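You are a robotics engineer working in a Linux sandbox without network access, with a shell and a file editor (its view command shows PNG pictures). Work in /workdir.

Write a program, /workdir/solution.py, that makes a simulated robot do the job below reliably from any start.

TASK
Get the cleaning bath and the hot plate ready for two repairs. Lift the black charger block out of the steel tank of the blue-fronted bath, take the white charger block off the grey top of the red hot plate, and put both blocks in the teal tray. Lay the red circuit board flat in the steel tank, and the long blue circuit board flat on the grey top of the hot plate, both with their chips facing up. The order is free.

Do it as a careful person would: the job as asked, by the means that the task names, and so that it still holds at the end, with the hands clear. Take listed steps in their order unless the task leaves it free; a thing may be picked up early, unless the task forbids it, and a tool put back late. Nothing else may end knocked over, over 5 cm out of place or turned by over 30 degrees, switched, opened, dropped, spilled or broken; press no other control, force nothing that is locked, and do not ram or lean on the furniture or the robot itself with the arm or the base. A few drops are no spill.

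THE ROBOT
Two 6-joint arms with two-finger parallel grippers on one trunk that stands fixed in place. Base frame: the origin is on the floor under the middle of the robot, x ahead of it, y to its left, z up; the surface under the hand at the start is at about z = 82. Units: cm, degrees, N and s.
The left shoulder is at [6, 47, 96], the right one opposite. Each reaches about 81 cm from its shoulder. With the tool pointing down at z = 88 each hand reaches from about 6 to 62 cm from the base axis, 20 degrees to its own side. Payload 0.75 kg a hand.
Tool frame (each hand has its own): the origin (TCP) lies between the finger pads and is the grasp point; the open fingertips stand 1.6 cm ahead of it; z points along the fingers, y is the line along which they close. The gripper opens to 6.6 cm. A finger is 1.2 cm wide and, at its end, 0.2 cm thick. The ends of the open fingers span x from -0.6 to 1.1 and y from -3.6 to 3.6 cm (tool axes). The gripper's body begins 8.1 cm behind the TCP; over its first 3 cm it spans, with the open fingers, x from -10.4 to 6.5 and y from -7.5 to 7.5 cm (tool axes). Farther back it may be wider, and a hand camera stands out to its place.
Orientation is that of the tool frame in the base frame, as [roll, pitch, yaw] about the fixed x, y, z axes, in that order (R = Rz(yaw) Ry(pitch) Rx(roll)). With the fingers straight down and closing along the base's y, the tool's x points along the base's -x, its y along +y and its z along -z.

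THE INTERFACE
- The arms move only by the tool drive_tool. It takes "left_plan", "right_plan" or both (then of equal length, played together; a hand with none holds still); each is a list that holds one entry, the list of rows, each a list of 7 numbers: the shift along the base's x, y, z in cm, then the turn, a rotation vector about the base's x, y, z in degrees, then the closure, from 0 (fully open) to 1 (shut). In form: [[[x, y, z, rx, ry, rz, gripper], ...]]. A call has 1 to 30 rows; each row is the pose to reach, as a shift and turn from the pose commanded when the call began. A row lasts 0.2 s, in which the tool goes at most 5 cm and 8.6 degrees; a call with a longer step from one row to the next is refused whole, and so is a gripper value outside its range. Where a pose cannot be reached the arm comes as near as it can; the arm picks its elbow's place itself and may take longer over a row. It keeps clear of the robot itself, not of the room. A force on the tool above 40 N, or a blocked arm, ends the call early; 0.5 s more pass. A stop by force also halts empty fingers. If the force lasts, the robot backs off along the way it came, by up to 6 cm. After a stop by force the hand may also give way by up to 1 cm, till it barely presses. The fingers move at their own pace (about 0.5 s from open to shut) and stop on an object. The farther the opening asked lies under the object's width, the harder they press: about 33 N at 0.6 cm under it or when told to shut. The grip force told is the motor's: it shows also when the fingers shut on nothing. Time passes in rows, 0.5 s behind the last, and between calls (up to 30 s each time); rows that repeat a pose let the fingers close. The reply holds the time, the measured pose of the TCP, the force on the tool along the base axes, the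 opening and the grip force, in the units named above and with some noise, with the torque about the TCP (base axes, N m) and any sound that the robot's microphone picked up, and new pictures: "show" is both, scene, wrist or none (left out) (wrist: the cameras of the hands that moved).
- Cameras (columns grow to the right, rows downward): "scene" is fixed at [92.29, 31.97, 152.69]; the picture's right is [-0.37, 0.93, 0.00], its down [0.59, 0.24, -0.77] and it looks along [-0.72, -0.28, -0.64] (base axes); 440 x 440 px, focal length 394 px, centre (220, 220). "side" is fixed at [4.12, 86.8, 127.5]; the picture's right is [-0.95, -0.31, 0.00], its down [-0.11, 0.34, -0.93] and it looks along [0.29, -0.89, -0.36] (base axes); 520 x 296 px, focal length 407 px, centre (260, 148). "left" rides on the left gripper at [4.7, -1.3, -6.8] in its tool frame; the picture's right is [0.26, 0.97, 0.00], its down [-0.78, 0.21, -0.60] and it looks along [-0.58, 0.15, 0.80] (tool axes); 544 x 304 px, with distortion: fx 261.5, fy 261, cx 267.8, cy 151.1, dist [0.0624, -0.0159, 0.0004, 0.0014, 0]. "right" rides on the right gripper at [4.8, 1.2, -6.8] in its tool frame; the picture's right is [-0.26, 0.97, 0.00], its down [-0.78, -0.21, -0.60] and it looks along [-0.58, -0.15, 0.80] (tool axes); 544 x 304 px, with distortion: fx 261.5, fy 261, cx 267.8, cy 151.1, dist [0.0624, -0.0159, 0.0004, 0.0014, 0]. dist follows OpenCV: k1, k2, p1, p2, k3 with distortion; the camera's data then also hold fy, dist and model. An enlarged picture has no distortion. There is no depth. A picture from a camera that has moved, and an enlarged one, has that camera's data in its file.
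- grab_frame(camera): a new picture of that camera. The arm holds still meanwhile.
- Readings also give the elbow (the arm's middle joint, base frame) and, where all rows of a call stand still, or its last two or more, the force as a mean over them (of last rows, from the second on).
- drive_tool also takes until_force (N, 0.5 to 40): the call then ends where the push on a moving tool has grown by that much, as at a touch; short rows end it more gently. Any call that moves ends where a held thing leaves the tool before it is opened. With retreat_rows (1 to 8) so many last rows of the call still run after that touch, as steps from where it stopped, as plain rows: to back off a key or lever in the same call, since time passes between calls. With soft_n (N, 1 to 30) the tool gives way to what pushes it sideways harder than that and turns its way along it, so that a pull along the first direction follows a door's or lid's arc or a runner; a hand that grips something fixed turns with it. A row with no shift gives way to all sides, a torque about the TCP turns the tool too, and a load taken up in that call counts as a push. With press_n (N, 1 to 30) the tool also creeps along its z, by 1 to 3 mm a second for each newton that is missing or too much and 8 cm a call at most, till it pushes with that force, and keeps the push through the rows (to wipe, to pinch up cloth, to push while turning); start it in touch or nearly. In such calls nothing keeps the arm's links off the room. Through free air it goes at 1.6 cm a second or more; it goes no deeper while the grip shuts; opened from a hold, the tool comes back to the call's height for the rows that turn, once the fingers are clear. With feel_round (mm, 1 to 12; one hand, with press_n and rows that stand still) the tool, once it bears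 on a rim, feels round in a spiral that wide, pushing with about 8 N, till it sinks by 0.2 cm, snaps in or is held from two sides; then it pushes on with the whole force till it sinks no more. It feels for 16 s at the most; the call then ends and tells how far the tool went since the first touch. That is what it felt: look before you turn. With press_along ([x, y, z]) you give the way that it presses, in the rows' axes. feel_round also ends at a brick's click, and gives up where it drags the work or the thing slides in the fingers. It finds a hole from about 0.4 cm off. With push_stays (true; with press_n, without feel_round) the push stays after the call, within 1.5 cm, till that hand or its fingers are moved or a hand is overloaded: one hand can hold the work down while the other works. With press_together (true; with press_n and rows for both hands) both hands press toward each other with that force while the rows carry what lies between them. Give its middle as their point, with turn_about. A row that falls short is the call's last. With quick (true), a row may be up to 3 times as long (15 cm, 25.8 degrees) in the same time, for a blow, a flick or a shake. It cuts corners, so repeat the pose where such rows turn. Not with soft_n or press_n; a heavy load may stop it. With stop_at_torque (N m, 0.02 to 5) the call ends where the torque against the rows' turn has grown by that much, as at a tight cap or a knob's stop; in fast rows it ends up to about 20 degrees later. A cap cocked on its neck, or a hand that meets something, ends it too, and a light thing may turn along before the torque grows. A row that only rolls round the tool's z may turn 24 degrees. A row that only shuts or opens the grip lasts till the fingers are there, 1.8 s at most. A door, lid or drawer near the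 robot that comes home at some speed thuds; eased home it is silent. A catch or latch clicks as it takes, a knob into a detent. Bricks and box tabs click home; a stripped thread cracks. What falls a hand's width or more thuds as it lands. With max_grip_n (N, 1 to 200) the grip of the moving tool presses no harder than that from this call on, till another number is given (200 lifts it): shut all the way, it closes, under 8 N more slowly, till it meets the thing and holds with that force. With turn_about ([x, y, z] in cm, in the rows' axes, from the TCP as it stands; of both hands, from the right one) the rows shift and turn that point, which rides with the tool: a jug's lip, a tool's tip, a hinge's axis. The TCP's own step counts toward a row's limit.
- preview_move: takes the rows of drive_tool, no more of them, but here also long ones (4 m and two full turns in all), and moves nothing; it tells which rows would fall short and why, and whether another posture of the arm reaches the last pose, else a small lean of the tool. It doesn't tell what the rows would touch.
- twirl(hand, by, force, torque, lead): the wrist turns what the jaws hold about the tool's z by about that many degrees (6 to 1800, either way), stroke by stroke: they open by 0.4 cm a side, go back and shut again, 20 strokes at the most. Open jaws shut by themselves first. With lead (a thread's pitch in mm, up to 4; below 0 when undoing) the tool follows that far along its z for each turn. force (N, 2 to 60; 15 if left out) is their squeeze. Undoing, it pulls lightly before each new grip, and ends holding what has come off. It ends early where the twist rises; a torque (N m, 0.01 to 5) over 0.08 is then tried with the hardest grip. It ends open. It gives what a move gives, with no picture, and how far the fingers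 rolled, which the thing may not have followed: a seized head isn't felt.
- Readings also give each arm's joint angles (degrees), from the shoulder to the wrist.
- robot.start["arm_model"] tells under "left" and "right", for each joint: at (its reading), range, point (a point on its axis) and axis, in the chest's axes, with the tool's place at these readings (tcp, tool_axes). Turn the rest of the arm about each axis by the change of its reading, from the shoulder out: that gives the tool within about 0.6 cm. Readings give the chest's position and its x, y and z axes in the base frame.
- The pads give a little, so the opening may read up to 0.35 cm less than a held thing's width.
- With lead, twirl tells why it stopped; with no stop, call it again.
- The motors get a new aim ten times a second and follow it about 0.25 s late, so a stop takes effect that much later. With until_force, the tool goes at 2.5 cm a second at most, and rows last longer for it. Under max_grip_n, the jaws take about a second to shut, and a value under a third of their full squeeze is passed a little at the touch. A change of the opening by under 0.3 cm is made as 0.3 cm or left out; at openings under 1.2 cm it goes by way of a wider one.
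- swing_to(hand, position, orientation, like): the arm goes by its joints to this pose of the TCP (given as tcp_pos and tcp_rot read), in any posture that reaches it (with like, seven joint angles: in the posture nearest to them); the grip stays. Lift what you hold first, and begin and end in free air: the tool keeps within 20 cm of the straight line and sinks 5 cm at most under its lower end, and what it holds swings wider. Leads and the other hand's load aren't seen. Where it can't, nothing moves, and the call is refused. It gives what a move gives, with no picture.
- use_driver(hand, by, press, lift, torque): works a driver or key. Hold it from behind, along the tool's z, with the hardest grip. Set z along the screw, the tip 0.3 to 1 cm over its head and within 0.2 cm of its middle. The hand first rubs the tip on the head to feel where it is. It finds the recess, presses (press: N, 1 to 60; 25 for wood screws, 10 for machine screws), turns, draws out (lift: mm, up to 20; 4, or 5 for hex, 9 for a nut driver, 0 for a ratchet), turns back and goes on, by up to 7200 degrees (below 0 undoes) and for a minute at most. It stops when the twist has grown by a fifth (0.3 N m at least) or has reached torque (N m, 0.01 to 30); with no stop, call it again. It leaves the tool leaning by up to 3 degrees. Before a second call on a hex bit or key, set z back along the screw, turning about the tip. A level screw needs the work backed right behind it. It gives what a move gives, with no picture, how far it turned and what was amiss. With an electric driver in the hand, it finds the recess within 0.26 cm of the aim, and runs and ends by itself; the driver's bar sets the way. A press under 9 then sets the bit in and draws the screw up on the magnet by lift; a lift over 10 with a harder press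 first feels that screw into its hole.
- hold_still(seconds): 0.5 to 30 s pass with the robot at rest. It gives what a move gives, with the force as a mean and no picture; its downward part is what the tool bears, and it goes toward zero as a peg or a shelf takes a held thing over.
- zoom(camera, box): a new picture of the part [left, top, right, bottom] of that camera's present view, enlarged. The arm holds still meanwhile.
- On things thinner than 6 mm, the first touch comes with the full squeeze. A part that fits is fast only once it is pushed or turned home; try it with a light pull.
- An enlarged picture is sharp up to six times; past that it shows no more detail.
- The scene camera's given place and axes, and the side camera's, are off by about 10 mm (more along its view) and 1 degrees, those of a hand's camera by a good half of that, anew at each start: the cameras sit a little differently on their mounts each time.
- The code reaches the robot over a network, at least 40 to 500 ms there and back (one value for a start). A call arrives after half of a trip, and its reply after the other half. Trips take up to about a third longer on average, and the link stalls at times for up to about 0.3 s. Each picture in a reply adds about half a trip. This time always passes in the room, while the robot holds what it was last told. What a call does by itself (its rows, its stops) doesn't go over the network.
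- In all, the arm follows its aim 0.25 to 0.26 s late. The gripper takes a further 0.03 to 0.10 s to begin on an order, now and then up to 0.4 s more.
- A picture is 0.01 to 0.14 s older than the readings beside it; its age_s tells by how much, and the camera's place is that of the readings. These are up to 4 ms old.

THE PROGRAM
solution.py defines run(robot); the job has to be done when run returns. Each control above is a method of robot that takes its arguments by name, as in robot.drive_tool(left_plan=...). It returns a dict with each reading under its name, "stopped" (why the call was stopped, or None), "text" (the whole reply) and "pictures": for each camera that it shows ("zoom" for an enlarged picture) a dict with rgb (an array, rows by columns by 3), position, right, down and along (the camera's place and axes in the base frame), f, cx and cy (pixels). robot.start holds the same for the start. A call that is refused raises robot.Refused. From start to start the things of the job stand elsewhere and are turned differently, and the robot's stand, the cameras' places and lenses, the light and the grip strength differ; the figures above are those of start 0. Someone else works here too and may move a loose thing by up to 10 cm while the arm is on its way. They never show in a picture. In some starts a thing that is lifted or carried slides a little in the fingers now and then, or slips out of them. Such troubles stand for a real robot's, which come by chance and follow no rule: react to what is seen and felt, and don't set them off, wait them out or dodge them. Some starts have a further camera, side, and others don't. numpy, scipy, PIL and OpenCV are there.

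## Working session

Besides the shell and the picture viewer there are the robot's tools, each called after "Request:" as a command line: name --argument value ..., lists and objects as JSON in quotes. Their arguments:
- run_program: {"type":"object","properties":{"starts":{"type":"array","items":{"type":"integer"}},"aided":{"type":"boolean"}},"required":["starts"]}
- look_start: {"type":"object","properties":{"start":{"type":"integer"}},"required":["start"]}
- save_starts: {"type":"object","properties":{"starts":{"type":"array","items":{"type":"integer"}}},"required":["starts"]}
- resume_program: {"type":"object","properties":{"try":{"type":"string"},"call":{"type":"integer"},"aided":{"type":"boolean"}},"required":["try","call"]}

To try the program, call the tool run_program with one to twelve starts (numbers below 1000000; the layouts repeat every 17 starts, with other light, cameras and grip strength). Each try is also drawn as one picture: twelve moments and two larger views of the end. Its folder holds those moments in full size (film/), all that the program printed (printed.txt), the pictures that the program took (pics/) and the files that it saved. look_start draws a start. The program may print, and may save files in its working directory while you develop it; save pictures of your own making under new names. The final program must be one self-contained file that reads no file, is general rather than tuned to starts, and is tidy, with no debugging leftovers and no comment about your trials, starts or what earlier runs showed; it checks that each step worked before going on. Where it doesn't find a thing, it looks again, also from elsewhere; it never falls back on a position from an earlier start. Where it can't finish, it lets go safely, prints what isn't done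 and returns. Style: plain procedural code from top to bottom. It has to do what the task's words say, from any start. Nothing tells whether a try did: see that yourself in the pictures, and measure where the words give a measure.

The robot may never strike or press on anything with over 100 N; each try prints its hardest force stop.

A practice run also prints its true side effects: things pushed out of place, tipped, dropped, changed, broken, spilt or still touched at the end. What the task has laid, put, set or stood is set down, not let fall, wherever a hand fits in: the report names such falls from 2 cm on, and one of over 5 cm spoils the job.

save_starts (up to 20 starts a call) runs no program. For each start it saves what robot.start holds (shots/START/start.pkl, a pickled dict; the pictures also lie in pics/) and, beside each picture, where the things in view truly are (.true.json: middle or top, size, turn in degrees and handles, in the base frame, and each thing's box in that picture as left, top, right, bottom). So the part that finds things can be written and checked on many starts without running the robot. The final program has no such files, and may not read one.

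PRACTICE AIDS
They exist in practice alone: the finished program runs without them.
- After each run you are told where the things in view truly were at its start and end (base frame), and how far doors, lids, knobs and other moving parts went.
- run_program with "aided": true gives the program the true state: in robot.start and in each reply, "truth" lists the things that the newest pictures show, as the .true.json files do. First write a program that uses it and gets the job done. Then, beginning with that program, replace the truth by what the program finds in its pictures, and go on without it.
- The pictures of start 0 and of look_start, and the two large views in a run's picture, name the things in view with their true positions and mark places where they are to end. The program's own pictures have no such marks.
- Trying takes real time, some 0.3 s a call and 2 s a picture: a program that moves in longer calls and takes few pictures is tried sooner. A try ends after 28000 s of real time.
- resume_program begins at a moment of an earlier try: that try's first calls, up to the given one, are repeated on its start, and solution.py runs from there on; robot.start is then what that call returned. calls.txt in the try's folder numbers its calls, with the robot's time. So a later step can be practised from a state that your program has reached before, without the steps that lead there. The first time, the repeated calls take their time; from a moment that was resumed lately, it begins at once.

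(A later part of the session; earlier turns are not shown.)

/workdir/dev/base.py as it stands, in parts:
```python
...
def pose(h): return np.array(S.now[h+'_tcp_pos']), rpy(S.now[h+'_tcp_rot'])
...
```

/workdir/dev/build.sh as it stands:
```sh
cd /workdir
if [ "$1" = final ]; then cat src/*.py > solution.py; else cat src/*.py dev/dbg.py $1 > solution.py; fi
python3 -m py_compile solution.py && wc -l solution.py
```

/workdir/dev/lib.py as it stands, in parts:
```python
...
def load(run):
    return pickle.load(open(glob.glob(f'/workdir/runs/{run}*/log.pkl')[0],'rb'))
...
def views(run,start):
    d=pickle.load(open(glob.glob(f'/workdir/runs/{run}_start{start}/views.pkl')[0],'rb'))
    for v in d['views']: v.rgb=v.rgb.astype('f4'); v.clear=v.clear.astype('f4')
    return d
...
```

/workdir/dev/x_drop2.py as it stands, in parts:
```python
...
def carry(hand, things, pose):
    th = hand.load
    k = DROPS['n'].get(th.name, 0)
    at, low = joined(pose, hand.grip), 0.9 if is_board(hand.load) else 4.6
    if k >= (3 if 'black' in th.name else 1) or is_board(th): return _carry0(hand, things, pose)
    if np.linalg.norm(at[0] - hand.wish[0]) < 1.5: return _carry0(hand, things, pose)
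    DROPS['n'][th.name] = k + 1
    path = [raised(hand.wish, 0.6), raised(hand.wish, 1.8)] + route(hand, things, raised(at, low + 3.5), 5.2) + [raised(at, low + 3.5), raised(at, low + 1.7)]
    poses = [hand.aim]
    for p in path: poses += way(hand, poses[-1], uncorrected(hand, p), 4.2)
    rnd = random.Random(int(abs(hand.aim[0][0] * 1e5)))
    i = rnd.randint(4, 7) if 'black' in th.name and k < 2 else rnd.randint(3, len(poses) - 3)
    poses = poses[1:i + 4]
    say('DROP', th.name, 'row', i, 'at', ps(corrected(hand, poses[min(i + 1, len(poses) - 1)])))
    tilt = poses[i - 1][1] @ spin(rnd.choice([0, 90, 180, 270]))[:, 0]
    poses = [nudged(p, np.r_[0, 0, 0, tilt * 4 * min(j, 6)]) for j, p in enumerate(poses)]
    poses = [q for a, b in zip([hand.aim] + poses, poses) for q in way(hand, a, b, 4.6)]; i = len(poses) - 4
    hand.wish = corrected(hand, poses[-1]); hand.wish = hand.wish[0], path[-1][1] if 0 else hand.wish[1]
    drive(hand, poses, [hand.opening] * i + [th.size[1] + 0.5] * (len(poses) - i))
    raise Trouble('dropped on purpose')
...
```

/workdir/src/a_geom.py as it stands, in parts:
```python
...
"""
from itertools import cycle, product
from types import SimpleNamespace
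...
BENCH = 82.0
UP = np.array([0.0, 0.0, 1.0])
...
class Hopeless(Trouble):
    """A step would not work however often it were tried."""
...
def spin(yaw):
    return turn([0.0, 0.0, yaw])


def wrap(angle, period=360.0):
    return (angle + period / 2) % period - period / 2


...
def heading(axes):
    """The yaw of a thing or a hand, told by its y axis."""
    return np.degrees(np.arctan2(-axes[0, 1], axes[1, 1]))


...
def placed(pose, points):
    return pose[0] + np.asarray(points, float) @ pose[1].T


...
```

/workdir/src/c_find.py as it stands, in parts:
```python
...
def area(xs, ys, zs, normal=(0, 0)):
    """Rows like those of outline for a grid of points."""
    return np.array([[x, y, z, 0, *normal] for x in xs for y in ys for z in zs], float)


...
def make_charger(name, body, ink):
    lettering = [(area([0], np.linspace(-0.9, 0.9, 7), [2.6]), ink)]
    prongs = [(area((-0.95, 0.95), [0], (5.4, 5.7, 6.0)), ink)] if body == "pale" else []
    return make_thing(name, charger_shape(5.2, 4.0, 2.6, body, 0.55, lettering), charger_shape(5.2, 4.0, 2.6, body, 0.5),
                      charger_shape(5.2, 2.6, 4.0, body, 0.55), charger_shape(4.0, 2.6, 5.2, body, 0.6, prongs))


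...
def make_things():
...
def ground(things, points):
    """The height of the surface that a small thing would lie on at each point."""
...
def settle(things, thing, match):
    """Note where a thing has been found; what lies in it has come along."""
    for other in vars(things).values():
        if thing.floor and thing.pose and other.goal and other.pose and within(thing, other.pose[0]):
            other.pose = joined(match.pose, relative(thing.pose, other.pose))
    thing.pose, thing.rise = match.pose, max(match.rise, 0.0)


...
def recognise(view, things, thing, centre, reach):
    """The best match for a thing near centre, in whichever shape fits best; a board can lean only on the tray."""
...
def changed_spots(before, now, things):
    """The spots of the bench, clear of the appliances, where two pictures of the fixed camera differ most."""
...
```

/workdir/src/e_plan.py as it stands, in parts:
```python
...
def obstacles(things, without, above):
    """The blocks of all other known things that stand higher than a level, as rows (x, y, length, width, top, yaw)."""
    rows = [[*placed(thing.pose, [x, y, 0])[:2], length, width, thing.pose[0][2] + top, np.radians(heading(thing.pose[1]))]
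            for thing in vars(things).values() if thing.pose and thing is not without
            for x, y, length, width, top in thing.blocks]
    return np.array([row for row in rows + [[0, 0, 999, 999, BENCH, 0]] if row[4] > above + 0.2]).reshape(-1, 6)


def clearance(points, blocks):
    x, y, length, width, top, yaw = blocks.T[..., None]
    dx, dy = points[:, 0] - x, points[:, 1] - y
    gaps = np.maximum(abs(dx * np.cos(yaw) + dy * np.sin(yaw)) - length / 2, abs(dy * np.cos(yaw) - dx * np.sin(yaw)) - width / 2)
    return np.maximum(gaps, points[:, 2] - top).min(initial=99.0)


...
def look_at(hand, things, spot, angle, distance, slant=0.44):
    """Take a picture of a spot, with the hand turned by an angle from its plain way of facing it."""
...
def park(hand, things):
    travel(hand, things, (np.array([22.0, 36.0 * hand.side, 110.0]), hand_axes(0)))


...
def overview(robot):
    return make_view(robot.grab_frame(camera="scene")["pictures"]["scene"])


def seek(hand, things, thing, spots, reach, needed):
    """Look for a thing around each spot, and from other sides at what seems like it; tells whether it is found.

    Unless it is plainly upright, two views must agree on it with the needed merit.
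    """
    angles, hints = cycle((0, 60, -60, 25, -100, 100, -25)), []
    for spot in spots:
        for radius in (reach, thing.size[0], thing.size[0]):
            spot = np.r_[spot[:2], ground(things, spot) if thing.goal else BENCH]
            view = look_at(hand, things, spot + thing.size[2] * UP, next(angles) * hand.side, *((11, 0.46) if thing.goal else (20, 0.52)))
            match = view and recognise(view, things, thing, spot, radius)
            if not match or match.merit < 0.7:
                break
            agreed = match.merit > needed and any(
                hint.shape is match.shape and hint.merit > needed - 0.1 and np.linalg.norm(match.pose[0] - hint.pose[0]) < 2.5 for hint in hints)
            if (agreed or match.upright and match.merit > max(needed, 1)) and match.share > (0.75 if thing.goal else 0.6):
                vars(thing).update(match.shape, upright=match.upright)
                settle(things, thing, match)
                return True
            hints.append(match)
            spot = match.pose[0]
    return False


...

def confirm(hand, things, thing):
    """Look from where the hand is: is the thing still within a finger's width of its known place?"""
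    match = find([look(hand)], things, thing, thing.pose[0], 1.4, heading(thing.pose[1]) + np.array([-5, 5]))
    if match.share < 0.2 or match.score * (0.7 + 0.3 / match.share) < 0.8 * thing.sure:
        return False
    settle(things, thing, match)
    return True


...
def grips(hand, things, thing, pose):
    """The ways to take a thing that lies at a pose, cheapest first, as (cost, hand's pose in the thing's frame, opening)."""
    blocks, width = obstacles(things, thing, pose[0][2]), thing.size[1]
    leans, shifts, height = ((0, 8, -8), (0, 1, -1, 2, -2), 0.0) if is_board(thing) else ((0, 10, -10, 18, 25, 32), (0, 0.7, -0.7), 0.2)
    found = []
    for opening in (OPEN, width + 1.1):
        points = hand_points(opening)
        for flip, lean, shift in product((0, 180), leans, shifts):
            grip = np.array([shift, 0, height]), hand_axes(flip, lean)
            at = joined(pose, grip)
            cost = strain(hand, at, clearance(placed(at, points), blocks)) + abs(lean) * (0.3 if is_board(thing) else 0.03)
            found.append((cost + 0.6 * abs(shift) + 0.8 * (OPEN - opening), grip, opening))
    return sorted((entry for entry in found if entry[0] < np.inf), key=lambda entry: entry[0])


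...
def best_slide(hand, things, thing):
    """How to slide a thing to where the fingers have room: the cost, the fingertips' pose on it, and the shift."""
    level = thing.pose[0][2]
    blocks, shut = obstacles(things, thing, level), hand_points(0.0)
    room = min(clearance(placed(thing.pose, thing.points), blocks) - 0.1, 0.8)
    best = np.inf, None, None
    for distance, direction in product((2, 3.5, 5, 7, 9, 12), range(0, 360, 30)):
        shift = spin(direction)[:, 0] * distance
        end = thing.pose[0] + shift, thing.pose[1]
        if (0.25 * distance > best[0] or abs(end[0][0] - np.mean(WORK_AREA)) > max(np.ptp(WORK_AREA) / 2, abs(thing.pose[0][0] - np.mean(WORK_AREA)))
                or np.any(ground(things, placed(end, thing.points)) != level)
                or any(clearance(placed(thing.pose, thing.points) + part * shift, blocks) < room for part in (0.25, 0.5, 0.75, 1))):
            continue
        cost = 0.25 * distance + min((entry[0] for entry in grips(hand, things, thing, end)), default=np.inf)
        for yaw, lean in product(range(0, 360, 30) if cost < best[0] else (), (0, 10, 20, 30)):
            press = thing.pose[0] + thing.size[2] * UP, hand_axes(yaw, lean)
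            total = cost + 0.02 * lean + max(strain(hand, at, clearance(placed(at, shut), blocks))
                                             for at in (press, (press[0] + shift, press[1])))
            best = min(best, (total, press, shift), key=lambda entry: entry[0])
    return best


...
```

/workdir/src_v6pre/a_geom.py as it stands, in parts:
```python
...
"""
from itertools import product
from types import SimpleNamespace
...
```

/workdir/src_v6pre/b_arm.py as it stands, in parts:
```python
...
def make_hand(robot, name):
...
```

```bash
cd /workdir && python3 - <<'E'
p='src/c_find.py'; s=open(p).read()
old='''    prongs = [(area((-0.95, 0.95), [0], (5.4, 5.7, 6.0)), ink)] if body == "pale" else []
'''
new='''    prongs = [(area((-0.95, 0.95), [0], (5.4, 5.7, 6.0) if body == "pale" else [6.8]), ink)]
'''
assert old in s
open(p,'w').write(s.replace(old,new))
p='src/e_plan.py'; s=open(p).read()
a=s.index('def seek('); b=s.index('def confirm(')
new='''def agree(match, other, needed):
    """Do two sightings show the thing in the same place and shape, with the needed merit on average?"""
    return (other and other.pose and other.shape is match.shape and other.merit + match.merit > 2 * needed
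            and np.linalg.norm(match.pose[0] - other.pose[0]) < 2.5 and abs(wrap(heading(match.pose[1]) - heading(other.pose[1]), 180)) < 25)


def seek(hand, things, thing, sightings, spots, reach, needed):
    """Look for a thing around each spot, and from other sides at what seems like it; tells whether it is found.

    Unless it is plainly upright, an earlier sighting must agree on it.
    """
    for spot in spots:
        for radius in (reach, thing.size[0], thing.size[0]):
            spot = np.r_[spot[:2], ground(things, spot) if thing.goal else BENCH]
            angle = (0, 60, -60, 25, -100, 100, -25)[len(sightings) % 7] * hand.side
            view = look_at(hand, things, spot + thing.size[2] * UP, angle, *((11, 0.46) if thing.goal else (20, 0.52)))
            match = view and recognise(view, things, thing, spot, radius)
            sightings.append(match)
            if not match or match.merit < 0.7:
                break
            plain = match.upright and match.merit > max(needed, 1)
            if (plain or any(agree(match, other, needed) for other in sightings[:-1])) and match.share > (0.75 if thing.goal else 0.6):
                vars(thing).update(match.shape, upright=match.upright)
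                settle(things, thing, match)
                return True
            spot = match.pose[0]
    return False


def locate(hand, things, thing, guess):
    """Find a loose thing: where it should be, else where the bench has changed, else anywhere in the hand's part of it."""
    place, sightings = thing.pose[0] if thing.pose else guess, []
    if (thing.upright and seek(hand, things, thing, sightings, [place] * 2, 14, 1.0)
            or seek(hand, things, thing, sightings, [place] * 3, 7, 0.8)):
        return
    park(hand, things)
    spots = changed_spots(hand.overview, overview(hand.robot), things) + [guess, thing.goal.pose[0] if thing.goal else place]
    sweep = [np.array([x, y * hand.side, BENCH]) for y in (10, -4, 22, 36, 48) for x in (30, 44)]
    if not (seek(hand, things, thing, sightings, spots * 3, 7, 0.8) or seek(hand, things, thing, sightings, sweep * 2, 14, 1.1)):
        thing.pose = None if thing.goal else thing.pose
        raise Hopeless(f"the {thing.name} is nowhere to be seen")


'''
s=s[:a]+new+s[b:]
open(p,'w').write(s)
p='src/a_geom.py'; s=open(p).read()
s=s.replace("from itertools import cycle, product","from itertools import product")
open(p,'w').write(s)
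E
cat dev/t_plan.py | head -20
```

```text
exec(open('/workdir/dev/off.py').read())
from layouts import layout
from multiprocessing import Pool
order=sys.argv[1].split(',')
def one(s):
    st=pickle.load(open(f'/workdir/shots/{s}/start.pkl','rb')); rb=SimpleNamespace(start=st)
    H={n:make_hand(rb,n) for n in('left','right')}; T=make_things(); L=layout(s); L.setdefault('bath',(36.8,33,82,0))
    for k,v in L.items(): getattr(T,k).pose=(np.array([v[0],v[1],82.0]),spin(v[3] if k!='tray' else wrap(v[3],180)))
    for k in('black','white'): getattr(T,k).pose[0][2]=91.2
    out=f'{s:2d}'
    for k in order:
        th=getattr(T,k); h=H['left' if k in('black','red') else 'right']; t=time.time()
        g=grips(h,T,th,th.pose); c,grip,op=best_grip(h,T,th,g) if g else (99,None,None)
        out+=f' | {k} take {g[0][0] if g else 99:.1f} all {c:.1f}'
        if grip is None: th.pose=None; continue
        rm=clearance(placed(joined(th.pose,grip),hand_points(op)),obstacles(T,th,th.pose[0][2]))
        pc,pose=best_place(h,T,th,grip)
        lean=np.degrees(np.arcsin((spin(-heading(grip[1])) @ grip[1])[0, 2]))
        out+=f' r{min(rm,9):.1f} L{lean:.0f}'
        if not is_board(th):
```

```bash
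cd /workdir && cat > dev/t_gap.py <<'E'
exec(open('/workdir/dev/off.py').read())
import random
from multiprocessing import Pool
st=pickle.load(open('/workdir/shots/0/start.pkl','rb')); rb=SimpleNamespace(start=st)
src=open('/workdir/src/e_plan.py').read()
def one(a):
    i,var=a
    s=src
    if var>=1: s=s.replace("(0, 10, -10, 18, 25, 32)","(0, 10, -10, 18, 25, 32, 40, 48)")
    if var>=2: s=s.replace("(0, 10, 20, 30)):\n            press","(0, 10, 20, 30, 40, 50)):\n            press")
    exec(s,globals())
    r=random.Random(i); h=make_hand(rb,'left'); T=make_things()
    bx,by=r.choice((36.7,41.7)),r.choice((28,33,38))
    T.bath.pose=np.array([bx,by,82.]),spin(0); T.tray.pose=np.array([bx+4.3,by-28,82.]),spin(0); T.plate.pose=np.array([bx+2.3,by-62,82.]),spin(0)
    T.red.pose=np.array([bx-7,by-25,82.]),spin(r.uniform(0,180))
    th=T.black
    while 1:
        th.pose=np.array([bx+r.uniform(-3,9),by-r.uniform(12.5,16.5),82.]),spin(r.uniform(0,180))
        if clearance(placed(th.pose,th.points),obstacles(T,th,82))>0: break
    g=grips(h,T,th,th.pose); c=g[0][0] if g else np.inf; sl=best_slide(h,T,th)
    return c,sl[0]
for var in range(3):
    with Pool(2) as p: R=np.array(p.map(one,[(i,var) for i in range(40)]))
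    print(var,'grip',np.isfinite(R[:,0]).sum(),'slide',np.isfinite(R[:,1]).sum(),'either',np.isfinite(R.min(1)).sum(),'/40',np.sort(R.min(1)).round(0)[::4])
E
python3 dev/t_gap.py
```

```text
0 grip 0 slide 9 either 9 /40 [ 9. 12. 17. inf inf inf inf inf inf inf]
1 grip 0 slide 18 either 18 /40 [ 9. 11. 11. 14. 15. inf inf inf inf inf]
2 grip 0 slide 18 either 18 /40 [ 8.  9. 11. 12. 14. inf inf inf inf inf]
```

```bash
cd /workdir && sed -i "s/if k >= (3 if 'black' in th.name else 1)/if k >= (2 if 'black' in th.name else 0)/" dev/x_drop2.py && sh dev/build.sh dev/x_drop2.py
```

```text
1282 solution.py
```

Request:
run_program --starts '[551,553,554,556,557,558]' --aided true

```text
start 551: the program ran to its end; ended at 644 s after 321 calls; force stops 0; side effects: none; picture: runs/031_start551/film.png
truly, at the start (base frame, cm): wall charger middle [41.6, 33.1, 92.5], turned -92.0 degrees; job tray middle [46.0, 5.0, 83.2], turned 0.0 degrees; wall charger middle [50.0, -24.8, 92.5], turned 34.0 degrees; logic board middle [32.8, 8.5, 82.2], turned 98.0 degrees; ultrasonic bath tank top [41.7, 33.1, 91.2], turned -90.0 degrees; logic board middle [31.4, -9.1, 82.2], turned -175.0 degrees; preheater plate top [44.0, -29.0, 91.2], turned -90.0 degrees; ultrasonic bath stop button middle [32.8, 25.4, 87.0], slid to -0.0 (shut 0.0, open 0.3); preheater heat dial middle [34.0, -29.3, 85.6], turned to 0.0 degrees (shut 0.0, open 240.0); ultrasonic bath start button middle [32.8, 29.0, 87.0], slid to -0.0 (shut 0.0, open 0.3); preheater middle [44.0, -29.0, 86.6], turned -90.0 degrees; preheater power switch middle [34.6, -35.5, 86.0], turned to -12.0 degrees (shut -12.0, open 12.0); ultrasonic bath middle [41.7, 33.1, 89.3], turned -90.0 degrees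; ultrasonic bath time dial middle [32.0, 34.0, 86.5], turned to 120.0 degrees (shut 0.0, open 240.0); tweezers middle [57.0, -18.0, 82.4], turned -80.0 degrees; mended lead right plug middle [58.0, -7.6, 82.6], turned -88.0 degrees
truly, at the end (base frame, cm): wall charger middle [44.6, 9.1, 85.0], turned 80.0 degrees; job tray middle [45.9, 5.1, 83.2], turned 0.0 degrees; wall charger middle [46.1, 1.3, 83.7], turned -4.0 degrees; logic board middle [41.5, 32.4, 91.4], turned 92.0 degrees; ultrasonic bath tank top [41.7, 33.1, 91.2], turned -90.0 degrees; logic board middle [44.3, -29.5, 91.4], turned 151.0 degrees; preheater plate top [44.0, -29.0, 91.2], turned -90.0 degrees; ultrasonic bath time dial middle [32.0, 34.0, 86.5], turned to 120.0 degrees (shut 0.0, open 240.0); preheater power switch middle [34.6, -35.5, 86.0], turned to -12.0 degrees (shut -12.0, open 12.0); preheater heat dial middle [34.0, -29.3, 85.6], turned to 0.0 degrees (shut 0.0, open 240.0); ultrasonic bath middle [41.7, 33.1, 89.3], turned -90.0 degrees; preheater middle [44.0, -29.0, 86.6], turned -90.0 degrees; ultrasonic bath cord middle [48.8, 43.0, 83.1]; ultrasonic bath plug middle [48.0, 52.1, 84.1], turned -87.0 degrees; preheater cord middle [56.1, -33.8, 83.7]; screwdriver middle [55.7, -37.2, 82.6], turned 0.0 degrees
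truly, parts that move: ultrasonic bath stop button slides from 0 (shut) to 3 (open) mm: -0 at the start, -0 to -0 on the way, -0 at the end; preheater heat dial turns from 0 (shut) to 240 (open) degrees: 0 at the start, 0 to 0 on the way, 0 at the end; ultrasonic bath start button slides from 0 (shut) to 3 (open) mm: -0 at the start, -0 to -0 on the way, -0 at the end; preheater power switch turns from -12 (shut) to 12 (open) degrees: -12 at the start, -12 to -12 on the way, -12 at the end; ultrasonic bath time dial turns from 0 (shut) to 240 (open) degrees: 120 at the start, 120 to 120 on the way, 120 at the end; board holder screw knob turns from 0 (shut) to 630 (open) degrees: 0 at the start, 0 to 0 on the way, 0 at the end; board holder jaw slides from 0 (shut) to 14 (open) mm: 0 at the start, 0 to 0 on the way, 0 at the end
                                                                                                                                                                                                                                                                                                                                                                                                                                                                                                                                                                                                                                                                                                                                                                                                                                                                                                                                                                                                                                                                                                                                                                                                                                                                                                                                                                                                                                                                                                                                                                                                                      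                                                                                                                                                                                                                                                                                                                                                                                                                                                                                                                                                                                                                                                                                                                                                                             ['moved? white charger', 'white charger:ok', 'blue board:ok', 'black charger:ok', 'red board:ok', 'white charger:ok', 'blue board:ok', 'black charger:ok', 'red board:ok'] 321 calls 70 pictures

start 553: the program ran to its end; ended at 677 s after 343 calls; force stops 0; side effects: none; picture: runs/031_start553/film.png
truly, at the start (base frame, cm): wall charger middle [41.6, 33.1, 92.5], turned -92.0 degrees; job tray middle [46.0, 5.0, 83.2], turned 0.0 degrees; wall charger middle [48.7, -28.1, 92.5], turned 157.0 degrees; logic board middle [31.8, 9.8, 82.2], turned 136.0 degrees; ultrasonic bath tank top [41.7, 33.1, 91.2], turned -90.0 degrees; logic board middle [33.1, -14.8, 82.2], turned 120.0 degrees; preheater plate top [44.0, -29.0, 91.2], turned -90.0 degrees; preheater heat dial middle [34.0, -29.3, 85.6], turned to 0.0 degrees (shut 0.0, open 240.0); preheater middle [44.0, -29.0, 86.6], turned -90.0 degrees; preheater power switch middle [34.6, -35.5, 86.0], turned to -12.0 degrees (shut -12.0, open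 12.0); ultrasonic bath stop button middle [32.8, 25.4, 87.0], slid to -0.0 (shut 0.0, open 0.3); ultrasonic bath start button middle [32.8, 29.0, 87.0], slid to -0.0 (shut 0.0, open 0.3); tweezers middle [57.0, -18.0, 82.4], turned -80.0 degrees; ultrasonic bath time dial middle [32.0, 34.0, 86.5], turned to 120.0 degrees (shut 0.0, open 240.0); mended lead right plug middle [58.0, -7.6, 82.6], turned -88.0 degrees; ultrasonic bath middle [41.7, 33.1, 89.3], turned -90.0 degrees
truly, at the end (base frame, cm): wall charger middle [45.7, 9.2, 83.7], turned -139.0 degrees; job tray middle [45.8, 4.8, 83.2], turned 0.0 degrees; wall charger middle [46.1, 0.3, 83.7], turned 179.0 degrees; logic board middle [42.5, 32.5, 91.4], turned -89.0 degrees; ultrasonic bath tank top [41.7, 33.1, 91.2], turned -90.0 degrees; logic board middle [43.2, -29.3, 91.4], turned 90.0 degrees; preheater plate top [44.0, -29.0, 91.2], turned -90.0 degrees; ultrasonic bath time dial middle [32.0, 34.0, 86.5], turned to 120.0 degrees (shut 0.0, open 240.0); ultrasonic bath start button middle [32.8, 29.0, 87.0], slid to -0.0 (shut 0.0, open 0.3); preheater power switch middle [34.6, -35.5, 86.0], turned to -12.0 degrees (shut -12.0, open 12.0); ultrasonic bath stop button middle [32.8, 25.4, 87.0], slid to -0.0 (shut 0.0, open 0.3); preheater heat dial middle [34.0, -29.3, 85.6], turned to 0.0 degrees (shut 0.0, open 240.0); ultrasonic bath middle [41.7, 33.1, 89.3], turned -90.0 degrees; preheater middle [44.0, -29.0, 86.6], turned -90.0 degrees; ultrasonic bath cord middle [48.8, 43.0, 83.1]; ultrasonic bath plug middle [47.9, 52.1, 84.1], turned -86.0 degrees
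truly, parts that move: preheater heat dial turns from 0 (shut) to 240 (open) degrees: 0 at the start, 0 to 0 on the way, 0 at the end; preheater power switch turns from -12 (shut) to 12 (open) degrees: -12 at the start, -12 to -12 on the way, -12 at the end; ultrasonic bath stop button slides from 0 (shut) to 3 (open) mm: -0 at the start, -0 to -0 on the way, -0 at the end; ultrasonic bath start button slides from 0 (shut) to 3 (open) mm: -0 at the start, -0 to -0 on the way, -0 at the end; ultrasonic bath time dial turns from 0 (shut) to 240 (open) degrees: 120 at the start, 120 to 120 on the way, 120 at the end; board holder screw knob turns from 0 (shut) to 630 (open) degrees: 0 at the start, 0 to 0 on the way, 0 at the end
                                                                                                                                                                                                                                                                                                                                                                                                                                                                                                                                                                                                                                                                                                                                                                                                                                                                                                                                                                                                                                                                                                                                                                                                                                                                                                                                                                                                                                                                                                                                                                                                                                                                                                                              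                                                                                                                                                                                                                                                                                                                                                                                                                                                                                                                                                                                                                                           ['white charger:ok', 'slid', 'blue board:ok', 'moved? black charger', 'slid', '!short', 'black charger:ok', 'red board:ok', 'white charger:ok', 'blue board:ok', 'black charger:ok', 'red board:ok'] 343 calls 74 pictures

start 554: the program ran to its end; ended at 651 s after 347 calls; force stops 0; side effects: none; picture: runs/031_start554/film.png
truly, at the start (base frame, cm): wall charger middle [36.6, 33.1, 92.5], turned -92.0 degrees; job tray middle [41.0, 5.0, 83.2], turned 0.0 degrees; wall charger middle [41.3, -30.8, 92.5], turned -84.0 degrees; logic board middle [29.1, 4.5, 82.2], turned -25.0 degrees; ultrasonic bath tank top [36.7, 33.1, 91.2], turned -90.0 degrees; logic board middle [33.9, -16.2, 82.2], turned 93.0 degrees; preheater plate top [39.0, -29.0, 91.2], turned -90.0 degrees; ultrasonic bath stop button middle [27.8, 25.4, 87.0], slid to -0.0 (shut 0.0, open 0.3); ultrasonic bath start button middle [27.8, 29.0, 87.0], slid to -0.0 (shut 0.0, open 0.3); preheater middle [39.0, -29.0, 86.6], turned -90.0 degrees; preheater heat dial middle [29.0, -29.3, 85.6], turned to 0.0 degrees (shut 0.0, open 240.0); ultrasonic bath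 middle [36.7, 33.1, 89.3], turned -90.0 degrees; ultrasonic bath time dial middle [27.0, 34.0, 86.5], turned to 120.0 degrees (shut 0.0, open 240.0); preheater power switch middle [29.6, -35.5, 86.0], turned to -12.0 degrees (shut -12.0, open 12.0); tweezers middle [52.0, -18.0, 82.4], turned -80.0 degrees; mended lead left half middle [52.1, 12.3, 82.4]
truly, at the end (base frame, cm): wall charger middle [40.5, 9.5, 83.7], turned -50.0 degrees; job tray middle [40.7, 4.9, 83.2], turned 0.0 degrees; wall charger middle [40.2, 0.7, 83.7], turned -40.0 degrees; logic board middle [36.9, 32.6, 91.4], turned 90.0 degrees; ultrasonic bath tank top [36.7, 33.1, 91.2], turned -90.0 degrees; logic board middle [37.5, -29.4, 91.4], turned 70.0 degrees; preheater plate top [39.0, -29.0, 91.2], turned -90.0 degrees; preheater power switch middle [29.6, -35.5, 86.0], turned to -12.0 degrees (shut -12.0, open 12.0); ultrasonic bath middle [36.7, 33.1, 89.3], turned -90.0 degrees; preheater heat dial middle [29.0, -29.3, 85.6], turned to 0.0 degrees (shut 0.0, open 240.0); preheater middle [39.0, -29.0, 86.6], turned -90.0 degrees; ultrasonic bath cord middle [43.8, 43.0, 83.0]; ultrasonic bath plug middle [42.9, 52.2, 84.1], turned -86.0 degrees; preheater cord middle [51.1, -33.8, 83.7]; screwdriver middle [50.7, -37.2, 82.6], turned 0.0 degrees; preheater plug middle [56.1, -39.0, 84.3], turned -90.0 degrees
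truly, parts that move: ultrasonic bath stop button slides from 0 (shut) to 3 (open) mm: -0 at the start, -0 to -0 on the way, -0 at the end; ultrasonic bath start button slides from 0 (shut) to 3 (open) mm: -0 at the start, -0 to -0 on the way, -0 at the end; preheater heat dial turns from 0 (shut) to 240 (open) degrees: 0 at the start, 0 to 0 on the way, 0 at the end; ultrasonic bath time dial turns from 0 (shut) to 240 (open) degrees: 120 at the start, 120 to 120 on the way, 120 at the end; preheater power switch turns from -12 (shut) to 12 (open) degrees: -12 at the start, -12 to -12 on the way, -12 at the end; board holder screw knob turns from 0 (shut) to 630 (open) degrees: 0 at the start, 0 to 0 on the way, 0 at the end; board holder jaw slides from 0 (shut) to 14 (open) mm: 0 at the start, 0 to 0 on the way, 0 at the end
                                                                                                                                                                                                                                                                                                                                                                                                                                                                                                                                                                                                                                                                                                                                                                                                                                                                                                                                                                                                                                                                                                                                                                                                                                                                                                                                                                                                                                                                                                                                                                                                                      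                                                                                                                                                                                                                                                                                                                                                                                                                                                                                                                                                                                                                                                                                                                                                             ['moved? white charger', 'white charger:ok', 'slid', 'blue board:ok', 'black charger:ok', 'slid', 'red board:ok', 'white charger:ok', 'blue board:ok', 'black charger:ok', 'red board:ok'] 347 calls 72 pictures

start 556: the program ran to its end; ended at 371 s after 228 calls; force stops 0; side effects: charger main was dropped, not set down; wall charger was let fall 10 cm into its place; picture: runs/031_start556/film.png
truly, at the start (base frame, cm): wall charger middle [36.6, 33.1, 92.5], turned -92.0 degrees; job tray middle [42.2, 10.5, 83.4], turned -5.0 degrees; wall charger middle [39.5, -25.6, 92.5], turned 155.0 degrees; logic board middle [26.0, 2.6, 82.2], turned 3.0 degrees; ultrasonic bath tank top [36.7, 33.1, 91.2], turned -90.0 degrees; logic board middle [27.1, -12.5, 82.2], turned 100.0 degrees; preheater plate top [39.0, -29.0, 91.2], turned -90.0 degrees; ultrasonic bath stop button middle [27.8, 25.4, 87.0], slid to -0.0 (shut 0.0, open 0.3); ultrasonic bath start button middle [27.8, 29.0, 87.0], slid to -0.0 (shut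 0.0, open 0.3); preheater heat dial middle [29.0, -29.3, 85.6], turned to 0.0 degrees (shut 0.0, open 240.0); preheater middle [39.0, -29.0, 86.6], turned -90.0 degrees; ultrasonic bath middle [36.7, 33.1, 89.3], turned -90.0 degrees; ultrasonic bath time dial middle [27.0, 34.0, 86.5], turned to 120.0 degrees (shut 0.0, open 240.0); preheater power switch middle [29.6, -35.5, 86.0], turned to -12.0 degrees (shut -12.0, open 12.0); mended lead left half middle [52.1, 12.3, 82.4]; sleeved splice middle [52.5, 5.5, 82.6], turned -88.0 degrees
truly, at the end (base frame, cm): wall charger middle [36.8, 38.2, 92.5], turned -135.0 degrees; job tray middle [42.2, 10.3, 83.4], turned -4.0 degrees; wall charger middle [41.4, 5.9, 83.8], turned 173.0 degrees; logic board middle [26.0, 2.6, 82.2], turned 3.0 degrees; ultrasonic bath tank top [36.7, 33.1, 91.2], turned -90.0 degrees; logic board middle [38.3, -28.8, 91.4], turned 71.0 degrees; preheater plate top [39.0, -29.0, 91.2], turned -90.0 degrees; ultrasonic bath middle [36.7, 33.1, 89.3], turned -90.0 degrees; preheater power switch middle [29.6, -35.5, 86.0], turned to -12.0 degrees (shut -12.0, open 12.0); preheater heat dial middle [29.0, -29.3, 85.6], turned to 0.0 degrees (shut 0.0, open 240.0); mended lead left plug middle [52.0, 18.6, 82.6], turned -88.0 degrees; ultrasonic bath cord middle [43.8, 43.0, 83.0]; preheater middle [39.0, -29.0, 86.6], turned -90.0 degrees; mended lead left half middle [52.1, 12.3, 82.4]; logic board middle [57.0, 36.0, 82.4], turned -95.0 degrees; sleeved splice middle [52.5, 5.5, 82.6], turned -88.0 degrees
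truly, parts that move: ultrasonic bath stop button slides from 0 (shut) to 3 (open) mm: -0 at the start, -0 to -0 on the way, -0 at the end; ultrasonic bath start button slides from 0 (shut) to 3 (open) mm: -0 at the start, -0 to -0 on the way, -0 at the end; preheater heat dial turns from 0 (shut) to 240 (open) degrees: 0 at the start, 0 to 0 on the way, 0 at the end; ultrasonic bath time dial turns from 0 (shut) to 240 (open) degrees: 120 at the start, 120 to 120 on the way, 120 at the end; preheater power switch turns from -12 (shut) to 12 (open) degrees: -12 at the start, -12 to -12 on the way, -12 at the end; board holder screw knob turns from 0 (shut) to 630 (open) degrees: 0 at the start, 0 to 0 on the way, 0 at the end; board holder jaw slides from 0 (shut) to 14 (open) mm: 0 at the start, 0 to 0 on the way, 0 at the end
                                                                                                                                                                                                                                                                                                                                                                                                                                                                                                                                                                                                                                                                                                                                                                                                                                                                                                                                                                                                                                                                                                                                                                                                                                                                                                                                                                                                                                                                                                                                                                                                                      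                                                                                                                                                                                                                                                                                                                                                                                                                                                                                                                 ['white charger:ok', 'blue board:ok', '!short', '!short', '!short', '!short', '!short', '!short', '!short', '!short', '!short', '!short', '!short', '!short', 'black charger:FAILED', '!short', '!short', '!short', 'white charger:ok', 'blue board:ok', '!short', '!short', '!short', '!short', '!short', '!short', '!short', '!short', '!short', '!short', '!short', '!short', 'black charger:FAILED', '!short', '!short', '!short'] 228 calls 47 pictures

start 557: the program ran to its end; ended at 676 s after 375 calls; force stops 0; side effects: none; picture: runs/031_start557/film.png
truly, at the start (base frame, cm): wall charger middle [36.6, 33.1, 92.5], turned -92.0 degrees; job tray middle [41.0, 5.0, 83.2], turned 0.0 degrees; wall charger middle [35.1, -24.8, 92.5], turned 114.0 degrees; logic board middle [27.3, 11.6, 82.2], turned 71.0 degrees; ultrasonic bath tank top [36.7, 33.0, 91.2], turned -90.0 degrees; logic board middle [38.8, -13.1, 82.2], turned 47.0 degrees; preheater plate top [39.0, -29.0, 91.2], turned -90.0 degrees; ultrasonic bath stop button middle [27.8, 25.4, 87.0], slid to -0.0 (shut 0.0, open 0.3); ultrasonic bath start button middle [27.8, 29.0, 87.0], slid to -0.0 (shut 0.0, open 0.3); preheater heat dial middle [28.9, -29.3, 85.6], turned to 0.0 degrees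 (shut 0.0, open 240.0); preheater middle [39.0, -29.0, 86.6], turned -90.0 degrees; ultrasonic bath middle [36.8, 33.0, 89.3], turned -90.0 degrees; ultrasonic bath time dial middle [27.0, 34.0, 86.5], turned to 120.0 degrees (shut 0.0, open 240.0); preheater power switch middle [29.6, -35.5, 86.0], turned to -12.0 degrees (shut -12.0, open 12.0); mended lead right plug middle [53.0, -7.6, 82.6], turned -88.0 degrees; tweezers middle [52.0, -18.0, 82.4], turned -80.0 degrees
truly, at the end (base frame, cm): wall charger middle [40.7, 9.3, 84.4], turned -10.0 degrees; job tray middle [41.1, 4.5, 83.2], turned 0.0 degrees; wall charger middle [41.0, -0.1, 83.7], turned 140.0 degrees; logic board middle [35.6, 32.7, 91.4], turned 89.0 degrees; ultrasonic bath tank top [36.6, 33.1, 91.2], turned -89.0 degrees; logic board middle [40.0, -30.1, 91.4], turned 29.0 degrees; preheater plate top [39.0, -29.0, 91.2], turned -90.0 degrees; ultrasonic bath time dial middle [27.0, 34.0, 86.5], turned to 120.0 degrees (shut 0.0, open 240.0); ultrasonic bath start button middle [27.7, 29.0, 87.0], slid to -0.0 (shut 0.0, open 0.3); ultrasonic bath middle [36.7, 33.1, 89.3], turned -89.0 degrees; preheater power switch middle [29.6, -35.5, 86.0], turned to -12.0 degrees (shut -12.0, open 12.0); ultrasonic bath stop button middle [27.8, 25.4, 87.0], slid to -0.0 (shut 0.0, open 0.3); preheater heat dial middle [29.0, -29.3, 85.6], turned to 0.0 degrees (shut 0.0, open 240.0); preheater middle [39.0, -29.0, 86.6], turned -90.0 degrees; ultrasonic bath cord middle [43.6, 42.8, 83.0]; ultrasonic bath plug middle [41.6, 52.1, 84.0], turned -72.0 degrees
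truly, parts that move: ultrasonic bath stop button slides from 0 (shut) to 3 (open) mm: -0 at the start, -0 to -0 on the way, -0 at the end; ultrasonic bath start button slides from 0 (shut) to 3 (open) mm: -0 at the start, -0 to -0 on the way, -0 at the end; preheater heat dial turns from 0 (shut) to 240 (open) degrees: 0 at the start, 0 to 0 on the way, 0 at the end; ultrasonic bath time dial turns from 0 (shut) to 240 (open) degrees: 120 at the start, 120 to 120 on the way, 120 at the end; preheater power switch turns from -12 (shut) to 12 (open) degrees: -12 at the start, -12 to -12 on the way, -12 at the end; rework station iron heat dial turns from 0 (shut) to 240 (open) degrees: 0 at the start, 0 to 0 on the way, 0 at the end; rework station air flow dial turns from 0 (shut) to 240 (open) degrees: 120 at the start, 120 to 120 on the way, 120 at the end; board holder screw knob turns from 0 (shut) to 630 (open) degrees: 0 at the start, 0 to 0 on the way, 0 at the end
                                                                                                                                                                                                                                                                                                                                                                                                                                                                                                                                                                                                                                                                                                                                                                                                                                                                                                                                                                                                                                                                                                                                                                                                                                                                                                                                                                                                                                                                   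                                                                                                                                                                                                                                                                                                                                                                                                                                                                                                                                                                                                                                                                                                                                                                                                                                                                                                                              ['white charger:ok', 'blue board:ok', '!heard', 'diff', 'diff', 'black charger:ok', 'red board:ok', 'white charger:ok', 'blue board:ok', 'black charger:ok', 'red board:ok'] 375 calls 82 pictures

start 558: the program ran to its end; ended at 552 s after 321 calls; force stops 0; side effects: none; picture: runs/031_start558/film.png
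truly, at the start (base frame, cm): wall charger middle [41.6, 33.1, 92.5], turned -92.0 degrees; job tray middle [46.0, 5.0, 83.2], turned 0.0 degrees; wall charger middle [45.8, -32.5, 92.5], turned 24.0 degrees; logic board middle [34.1, 6.8, 82.2], turned -156.0 degrees; ultrasonic bath tank top [41.7, 33.1, 91.2], turned -90.0 degrees; logic board middle [43.0, -11.4, 82.2], turned 53.0 degrees; preheater plate top [44.0, -29.0, 91.2], turned -90.0 degrees; ultrasonic bath stop button middle [32.8, 25.4, 87.0], slid to -0.0 (shut 0.0, open 0.3); ultrasonic bath start button middle [32.8, 29.0, 87.0], slid to -0.0 (shut 0.0, open 0.3); preheater heat dial middle [34.0, -29.3, 85.6], turned to 0.0 degrees (shut 0.0, open 240.0); preheater middle [44.0, -29.0, 86.6], turned -90.0 degrees; ultrasonic bath middle [41.7, 33.1, 89.3], turned -90.0 degrees; ultrasonic bath time dial middle [32.0, 34.0, 86.5], turned to 120.0 degrees (shut 0.0, open 240.0); preheater power switch middle [34.6, -35.5, 86.0], turned to -12.0 degrees (shut -12.0, open 12.0); mended lead left half middle [57.1, 12.3, 82.4]; mended lead left plug middle [57.0, 18.6, 82.6], turned -88.0 degrees
truly, at the end (base frame, cm): wall charger middle [45.4, 10.1, 83.7], turned -129.0 degrees; job tray middle [45.9, 5.7, 83.2], turned 0.0 degrees; wall charger middle [45.8, 1.7, 83.7], turned 1.0 degrees; logic board middle [41.3, 32.8, 91.4], turned -89.0 degrees; ultrasonic bath tank top [41.7, 33.1, 91.2], turned -90.0 degrees; logic board middle [44.6, -28.2, 91.4], turned -19.0 degrees; preheater plate top [44.0, -29.0, 91.2], turned -90.0 degrees; ultrasonic bath time dial middle [32.0, 34.0, 86.5], turned to 120.0 degrees (shut 0.0, open 240.0); preheater power switch middle [34.6, -35.5, 86.0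], turned to -12.0 degrees (shut -12.0, open 12.0); ultrasonic bath middle [41.7, 33.1, 89.3], turned -90.0 degrees; preheater heat dial middle [34.0, -29.3, 85.6], turned to 0.0 degrees (shut 0.0, open 240.0); preheater middle [44.0, -29.0, 86.6], turned -90.0 degrees; ultrasonic bath cord middle [48.7, 43.0, 83.0]; ultrasonic bath plug middle [47.8, 52.2, 84.1], turned -86.0 degrees; preheater cord middle [56.1, -33.8, 83.7]; screwdriver middle [55.7, -37.2, 82.6], turned 0.0 degrees
truly, parts that move: ultrasonic bath stop button slides from 0 (shut) to 3 (open) mm: -0 at the start, -0 to -0 on the way, -0 at the end; ultrasonic bath start button slides from 0 (shut) to 3 (open) mm: -0 at the start, -0 to -0 on the way, -0 at the end; preheater heat dial turns from 0 (shut) to 240 (open) degrees: 0 at the start, 0 to 0 on the way, 0 at the end; ultrasonic bath time dial turns from 0 (shut) to 240 (open) degrees: 120 at the start, 120 to 120 on the way, 120 at the end; preheater power switch turns from -12 (shut) to 12 (open) degrees: -12 at the start, -12 to -12 on the way, -12 at the end; board holder screw knob turns from 0 (shut) to 630 (open) degrees: 0 at the start, 0 to 0 on the way, 0 at the end; board holder jaw slides from 0 (shut) to 14 (open) mm: 0 at the start, 0 to 0 on the way, 0 at the end
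                                                                                                                                                                                                                                                                                                                                                                                                                                                                                                                                                                                                                                                                                                                                                                                                                                                                                                                                                                                                                                                                                                                                                                                                                                                                                                                                                                                                                                                                                                                                                                                                                                                                                                                                                                                                                                                                                                                                                                                                                                                                                                                                                                                                                                                                                                                                                                              ['white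 charger:ok', '!: the held thing left the tool', 'blue board:ok', '!heard', 'black charger:ok', 'red board:ok', 'white charger:ok', 'blue board:ok', 'black charger:ok', 'red board:ok'] 321 calls 69 pictures
```

```bash
cd /workdir && n=$(grep -a -n 'DROP black' runs/031_start556/printed.txt | head -1 | cut -d: -f1); sed -n "$((n-3)),$((n+14))p" runs/031_start556/printed.txt | cut -c1-420; python3 - <<'E'
import pickle,numpy as np
d=pickle.load(open('/workdir/runs/031_start556/views.pkl','rb'))
k=[i for i,(c,r,kw) in enumerate(d['log']) if 'out of reach' in r['text']][0]
for c,r,kw in d['log'][k-1:k+5]:
    print(c,r['left_tcp_pos'],r['left_tcp_rot'],r['left_joint angles'],len(kw['left_plan'][0]),np.round(kw['left_plan'][0][-1],1))
st=pickle.load(open('/workdir/shots/0/start.pkl','rb')); print(st['arm_model']['left']['range'])
E
grep -a 'DROP\|TRUTH black\|^black\|CHANGED\|FAILED\|\] slide\|NOT CONF' runs/031_start557/printed.txt | grep -av '^  *\[.!' | cut -c1-170
```

```text
[183   312]     touched at (35.5,33.6,91.8|-0) F [-3.4, 1.2, 4.7]
[184   314]     squeezed 3.91 30.9 (35.6,33.8,91.8|-0) F [1.4, 1.2, 8.2]
[184   314] put black charger grip [-0.74  0.    0.2 ] cost 2.4
[184   314] DROP black charger row 7 at (38.9,25.0,102.4|-27)
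[185   318] !! TEXT ['left hand out of reach, approached as far as the arm can: row 12 (row 12: joint 5 at its end (1 is at the shoulder); short by 0.8 cm and 2.0 degrees)']
black charger: the left hand fell short of its aim (out of reach)
[186   321]     opening 5.0 gap 5.0 0.0 (38.2,26.9,103.0|-20)
[187   322] !! TEXT ['left hand out of reach, approached as far as the arm can: row 1 (row 1: joint 5 at its end (1 is at the shoulder); short by 0.8 cm and 1.0 degrees)']
black charger: the left hand fell short of its aim (out of reach)
[188   322] !! TEXT ['left hand out of reach, approached as far as the arm can: row 1 (row 1: joint 5 at its end (1 is at the shoulder); short by 1.0 cm and 0.0 degrees)']
black charger: the left hand fell short of its aim (out of reach)
[189   323] !! TEXT ['left hand out of reach, approached as far as the arm can: row 1 (row 1: joint 5 at its end (1 is at the shoulder); short by 1.1 cm and 0.0 degrees)']
black charger: the left hand fell short of its aim (out of reach)
[190   324] !! TEXT ['left hand out of reach, approached as far as the arm can: row 1 (row 1: joint 5 at its end (1 is at the shoulder); short by 1.0 cm and 0.0 degrees)']
black charger: the left hand fell short of its aim (out of reach)
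[191   325] !! TEXT ['left hand out of reach, approached as far as the arm can: row 1 (row 1: joint 5 at its end (1 is at the shoulder); short by 1.0 cm and 0.0 degrees)']
black charger: the left hand fell short of its aim (out of reach)
[192   326] !! TEXT ['left hand out of reach, approached as far as the arm can: row 1 (row 1: joint 5 at its end (1 is at the shoulder); short by 1.0 cm and 0.0 degrees)']
184 [36.96, 33.43, 92.83] [-179.6, -9.9, 179.2] [21.4, 7.2, 0.0, 107.4, 4.0, 74.6, 19.2] 7 [0.  0.  0.  0.  0.  0.  0.5]
185 [39.97, 25.88, 103.31] [-174.6, -33.4, 156.2] [28.0, 31.5, 0.0, 55.7, 9.4, 125.4, 9.0] 15 [  4.4 -11.6  11.   -2.   23.9 -33.8   0.3]
186 [39.96, 25.88, 103.3] [-174.6, -33.4, 156.2] [28.0, 31.5, 0.0, 55.8, 9.5, 125.4, 9.0] 4 [0.  0.  0.  0.  0.  0.  0.2]
187 [39.95, 25.88, 103.29] [-174.6, -33.4, 156.2] [28.0, 31.5, 0.0, 55.8, 9.5, 125.4, 9.0] 6 [ 0.  -0.   6.  -0.   0.  -0.1  0.2]
188 [39.92, 25.9, 103.37] [-174.7, -33.7, 156.2] [28.0, 31.5, 0.0, 55.8, 9.5, 125.7, 9.0] 6 [ 0.  -0.   6.  -0.   0.  -0.1  0.2]
189 [39.92, 25.9, 103.38] [-174.7, -33.7, 156.2] [28.1, 31.5, 0.0, 55.8, 9.5, 125.7, 9.0] 6 [ 0.  -0.   6.  -0.   0.  -0.1  0.2]
[[-175.0, 175.0], [-104.0, 70.0], [0.0, 0.0], [2.0, 178.0], [-175.0, 175.0], [-105.0, 126.0], [-175.0, 175.0]]
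[164   280] TRUTH black charger (35.6,32.3,91.2|-1) [([36.6, 33.1, 92.5], 2, [91.1, 93.9], -92.0, [4.0, 5.2, 2.6]), ([41.0, -0.1, 83.7], 0, [82.4, 85.0], 140.0, [4.0, 5.2
[176   300] DROP black charger row 7 at (37.9,21.9,102.4|-24)
black charger: dropped on purpose
[192   334] TRUTH black charger (34.7,29.2,91.2|122) [([36.0, 29.8, 93.7], 88, [91.1, 96.4], -57.0, [4.0, 5.2, 2.6]), ([41.0, -0.1, 83.7], 0, [82.4, 85.0], 140.0, [4.0, 5
[206   358] DROP black charger row 7 at (37.3,18.7,102.2|-63)
black charger: dropped on purpose
[224   395] CHANGED [[49.0, 50.0, 84.0]]
[233   416] TRUTH black charger (42.9,51.5,82.0|-88) [([38.0, 33.8, 93.2], 88, [91.1, 95.3], 0.0, [4.0, 5.2, 2.6]), ([41.0, -0.1, 83.7], 0, [82.4, 85.0], 140.0, [4.0, 5.2
black charger: the fingers missed the black charger
[270   485] CHANGED [[48.0, 50.0, 84.0]]
[282   512] TRUTH black charger (36.9,32.9,91.2|126) [([37.9, 33.8, 93.2], 88, [91.1, 95.3], 1.0, [4.0, 5.2, 2.6]), ([41.0, -0.1, 83.7], 0, [82.4, 85.0], 140.0, [4.0, 5.2
[314   567] TRUTH black charger (39.8,8.7,82.4|-51) [([40.7, 9.3, 84.4], 90, [82.4, 86.4], -7.0, [4.0, 5.2, 2.6]), ([41.0, -0.1, 83.7], 0, [82.4, 85.0], 140.0, [4.0, 5.2,
[371   666] TRUTH black charger (39.8,8.8,82.4|129) [([40.7, 9.3, 84.4], 90, [82.4, 86.4], -10.0, [4.0, 5.2, 2.6]), ([41.0, -0.1, 83.7], 0, [82.4, 85.0], 140.0, [4.0, 5.2
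black charger to the tray: done
```

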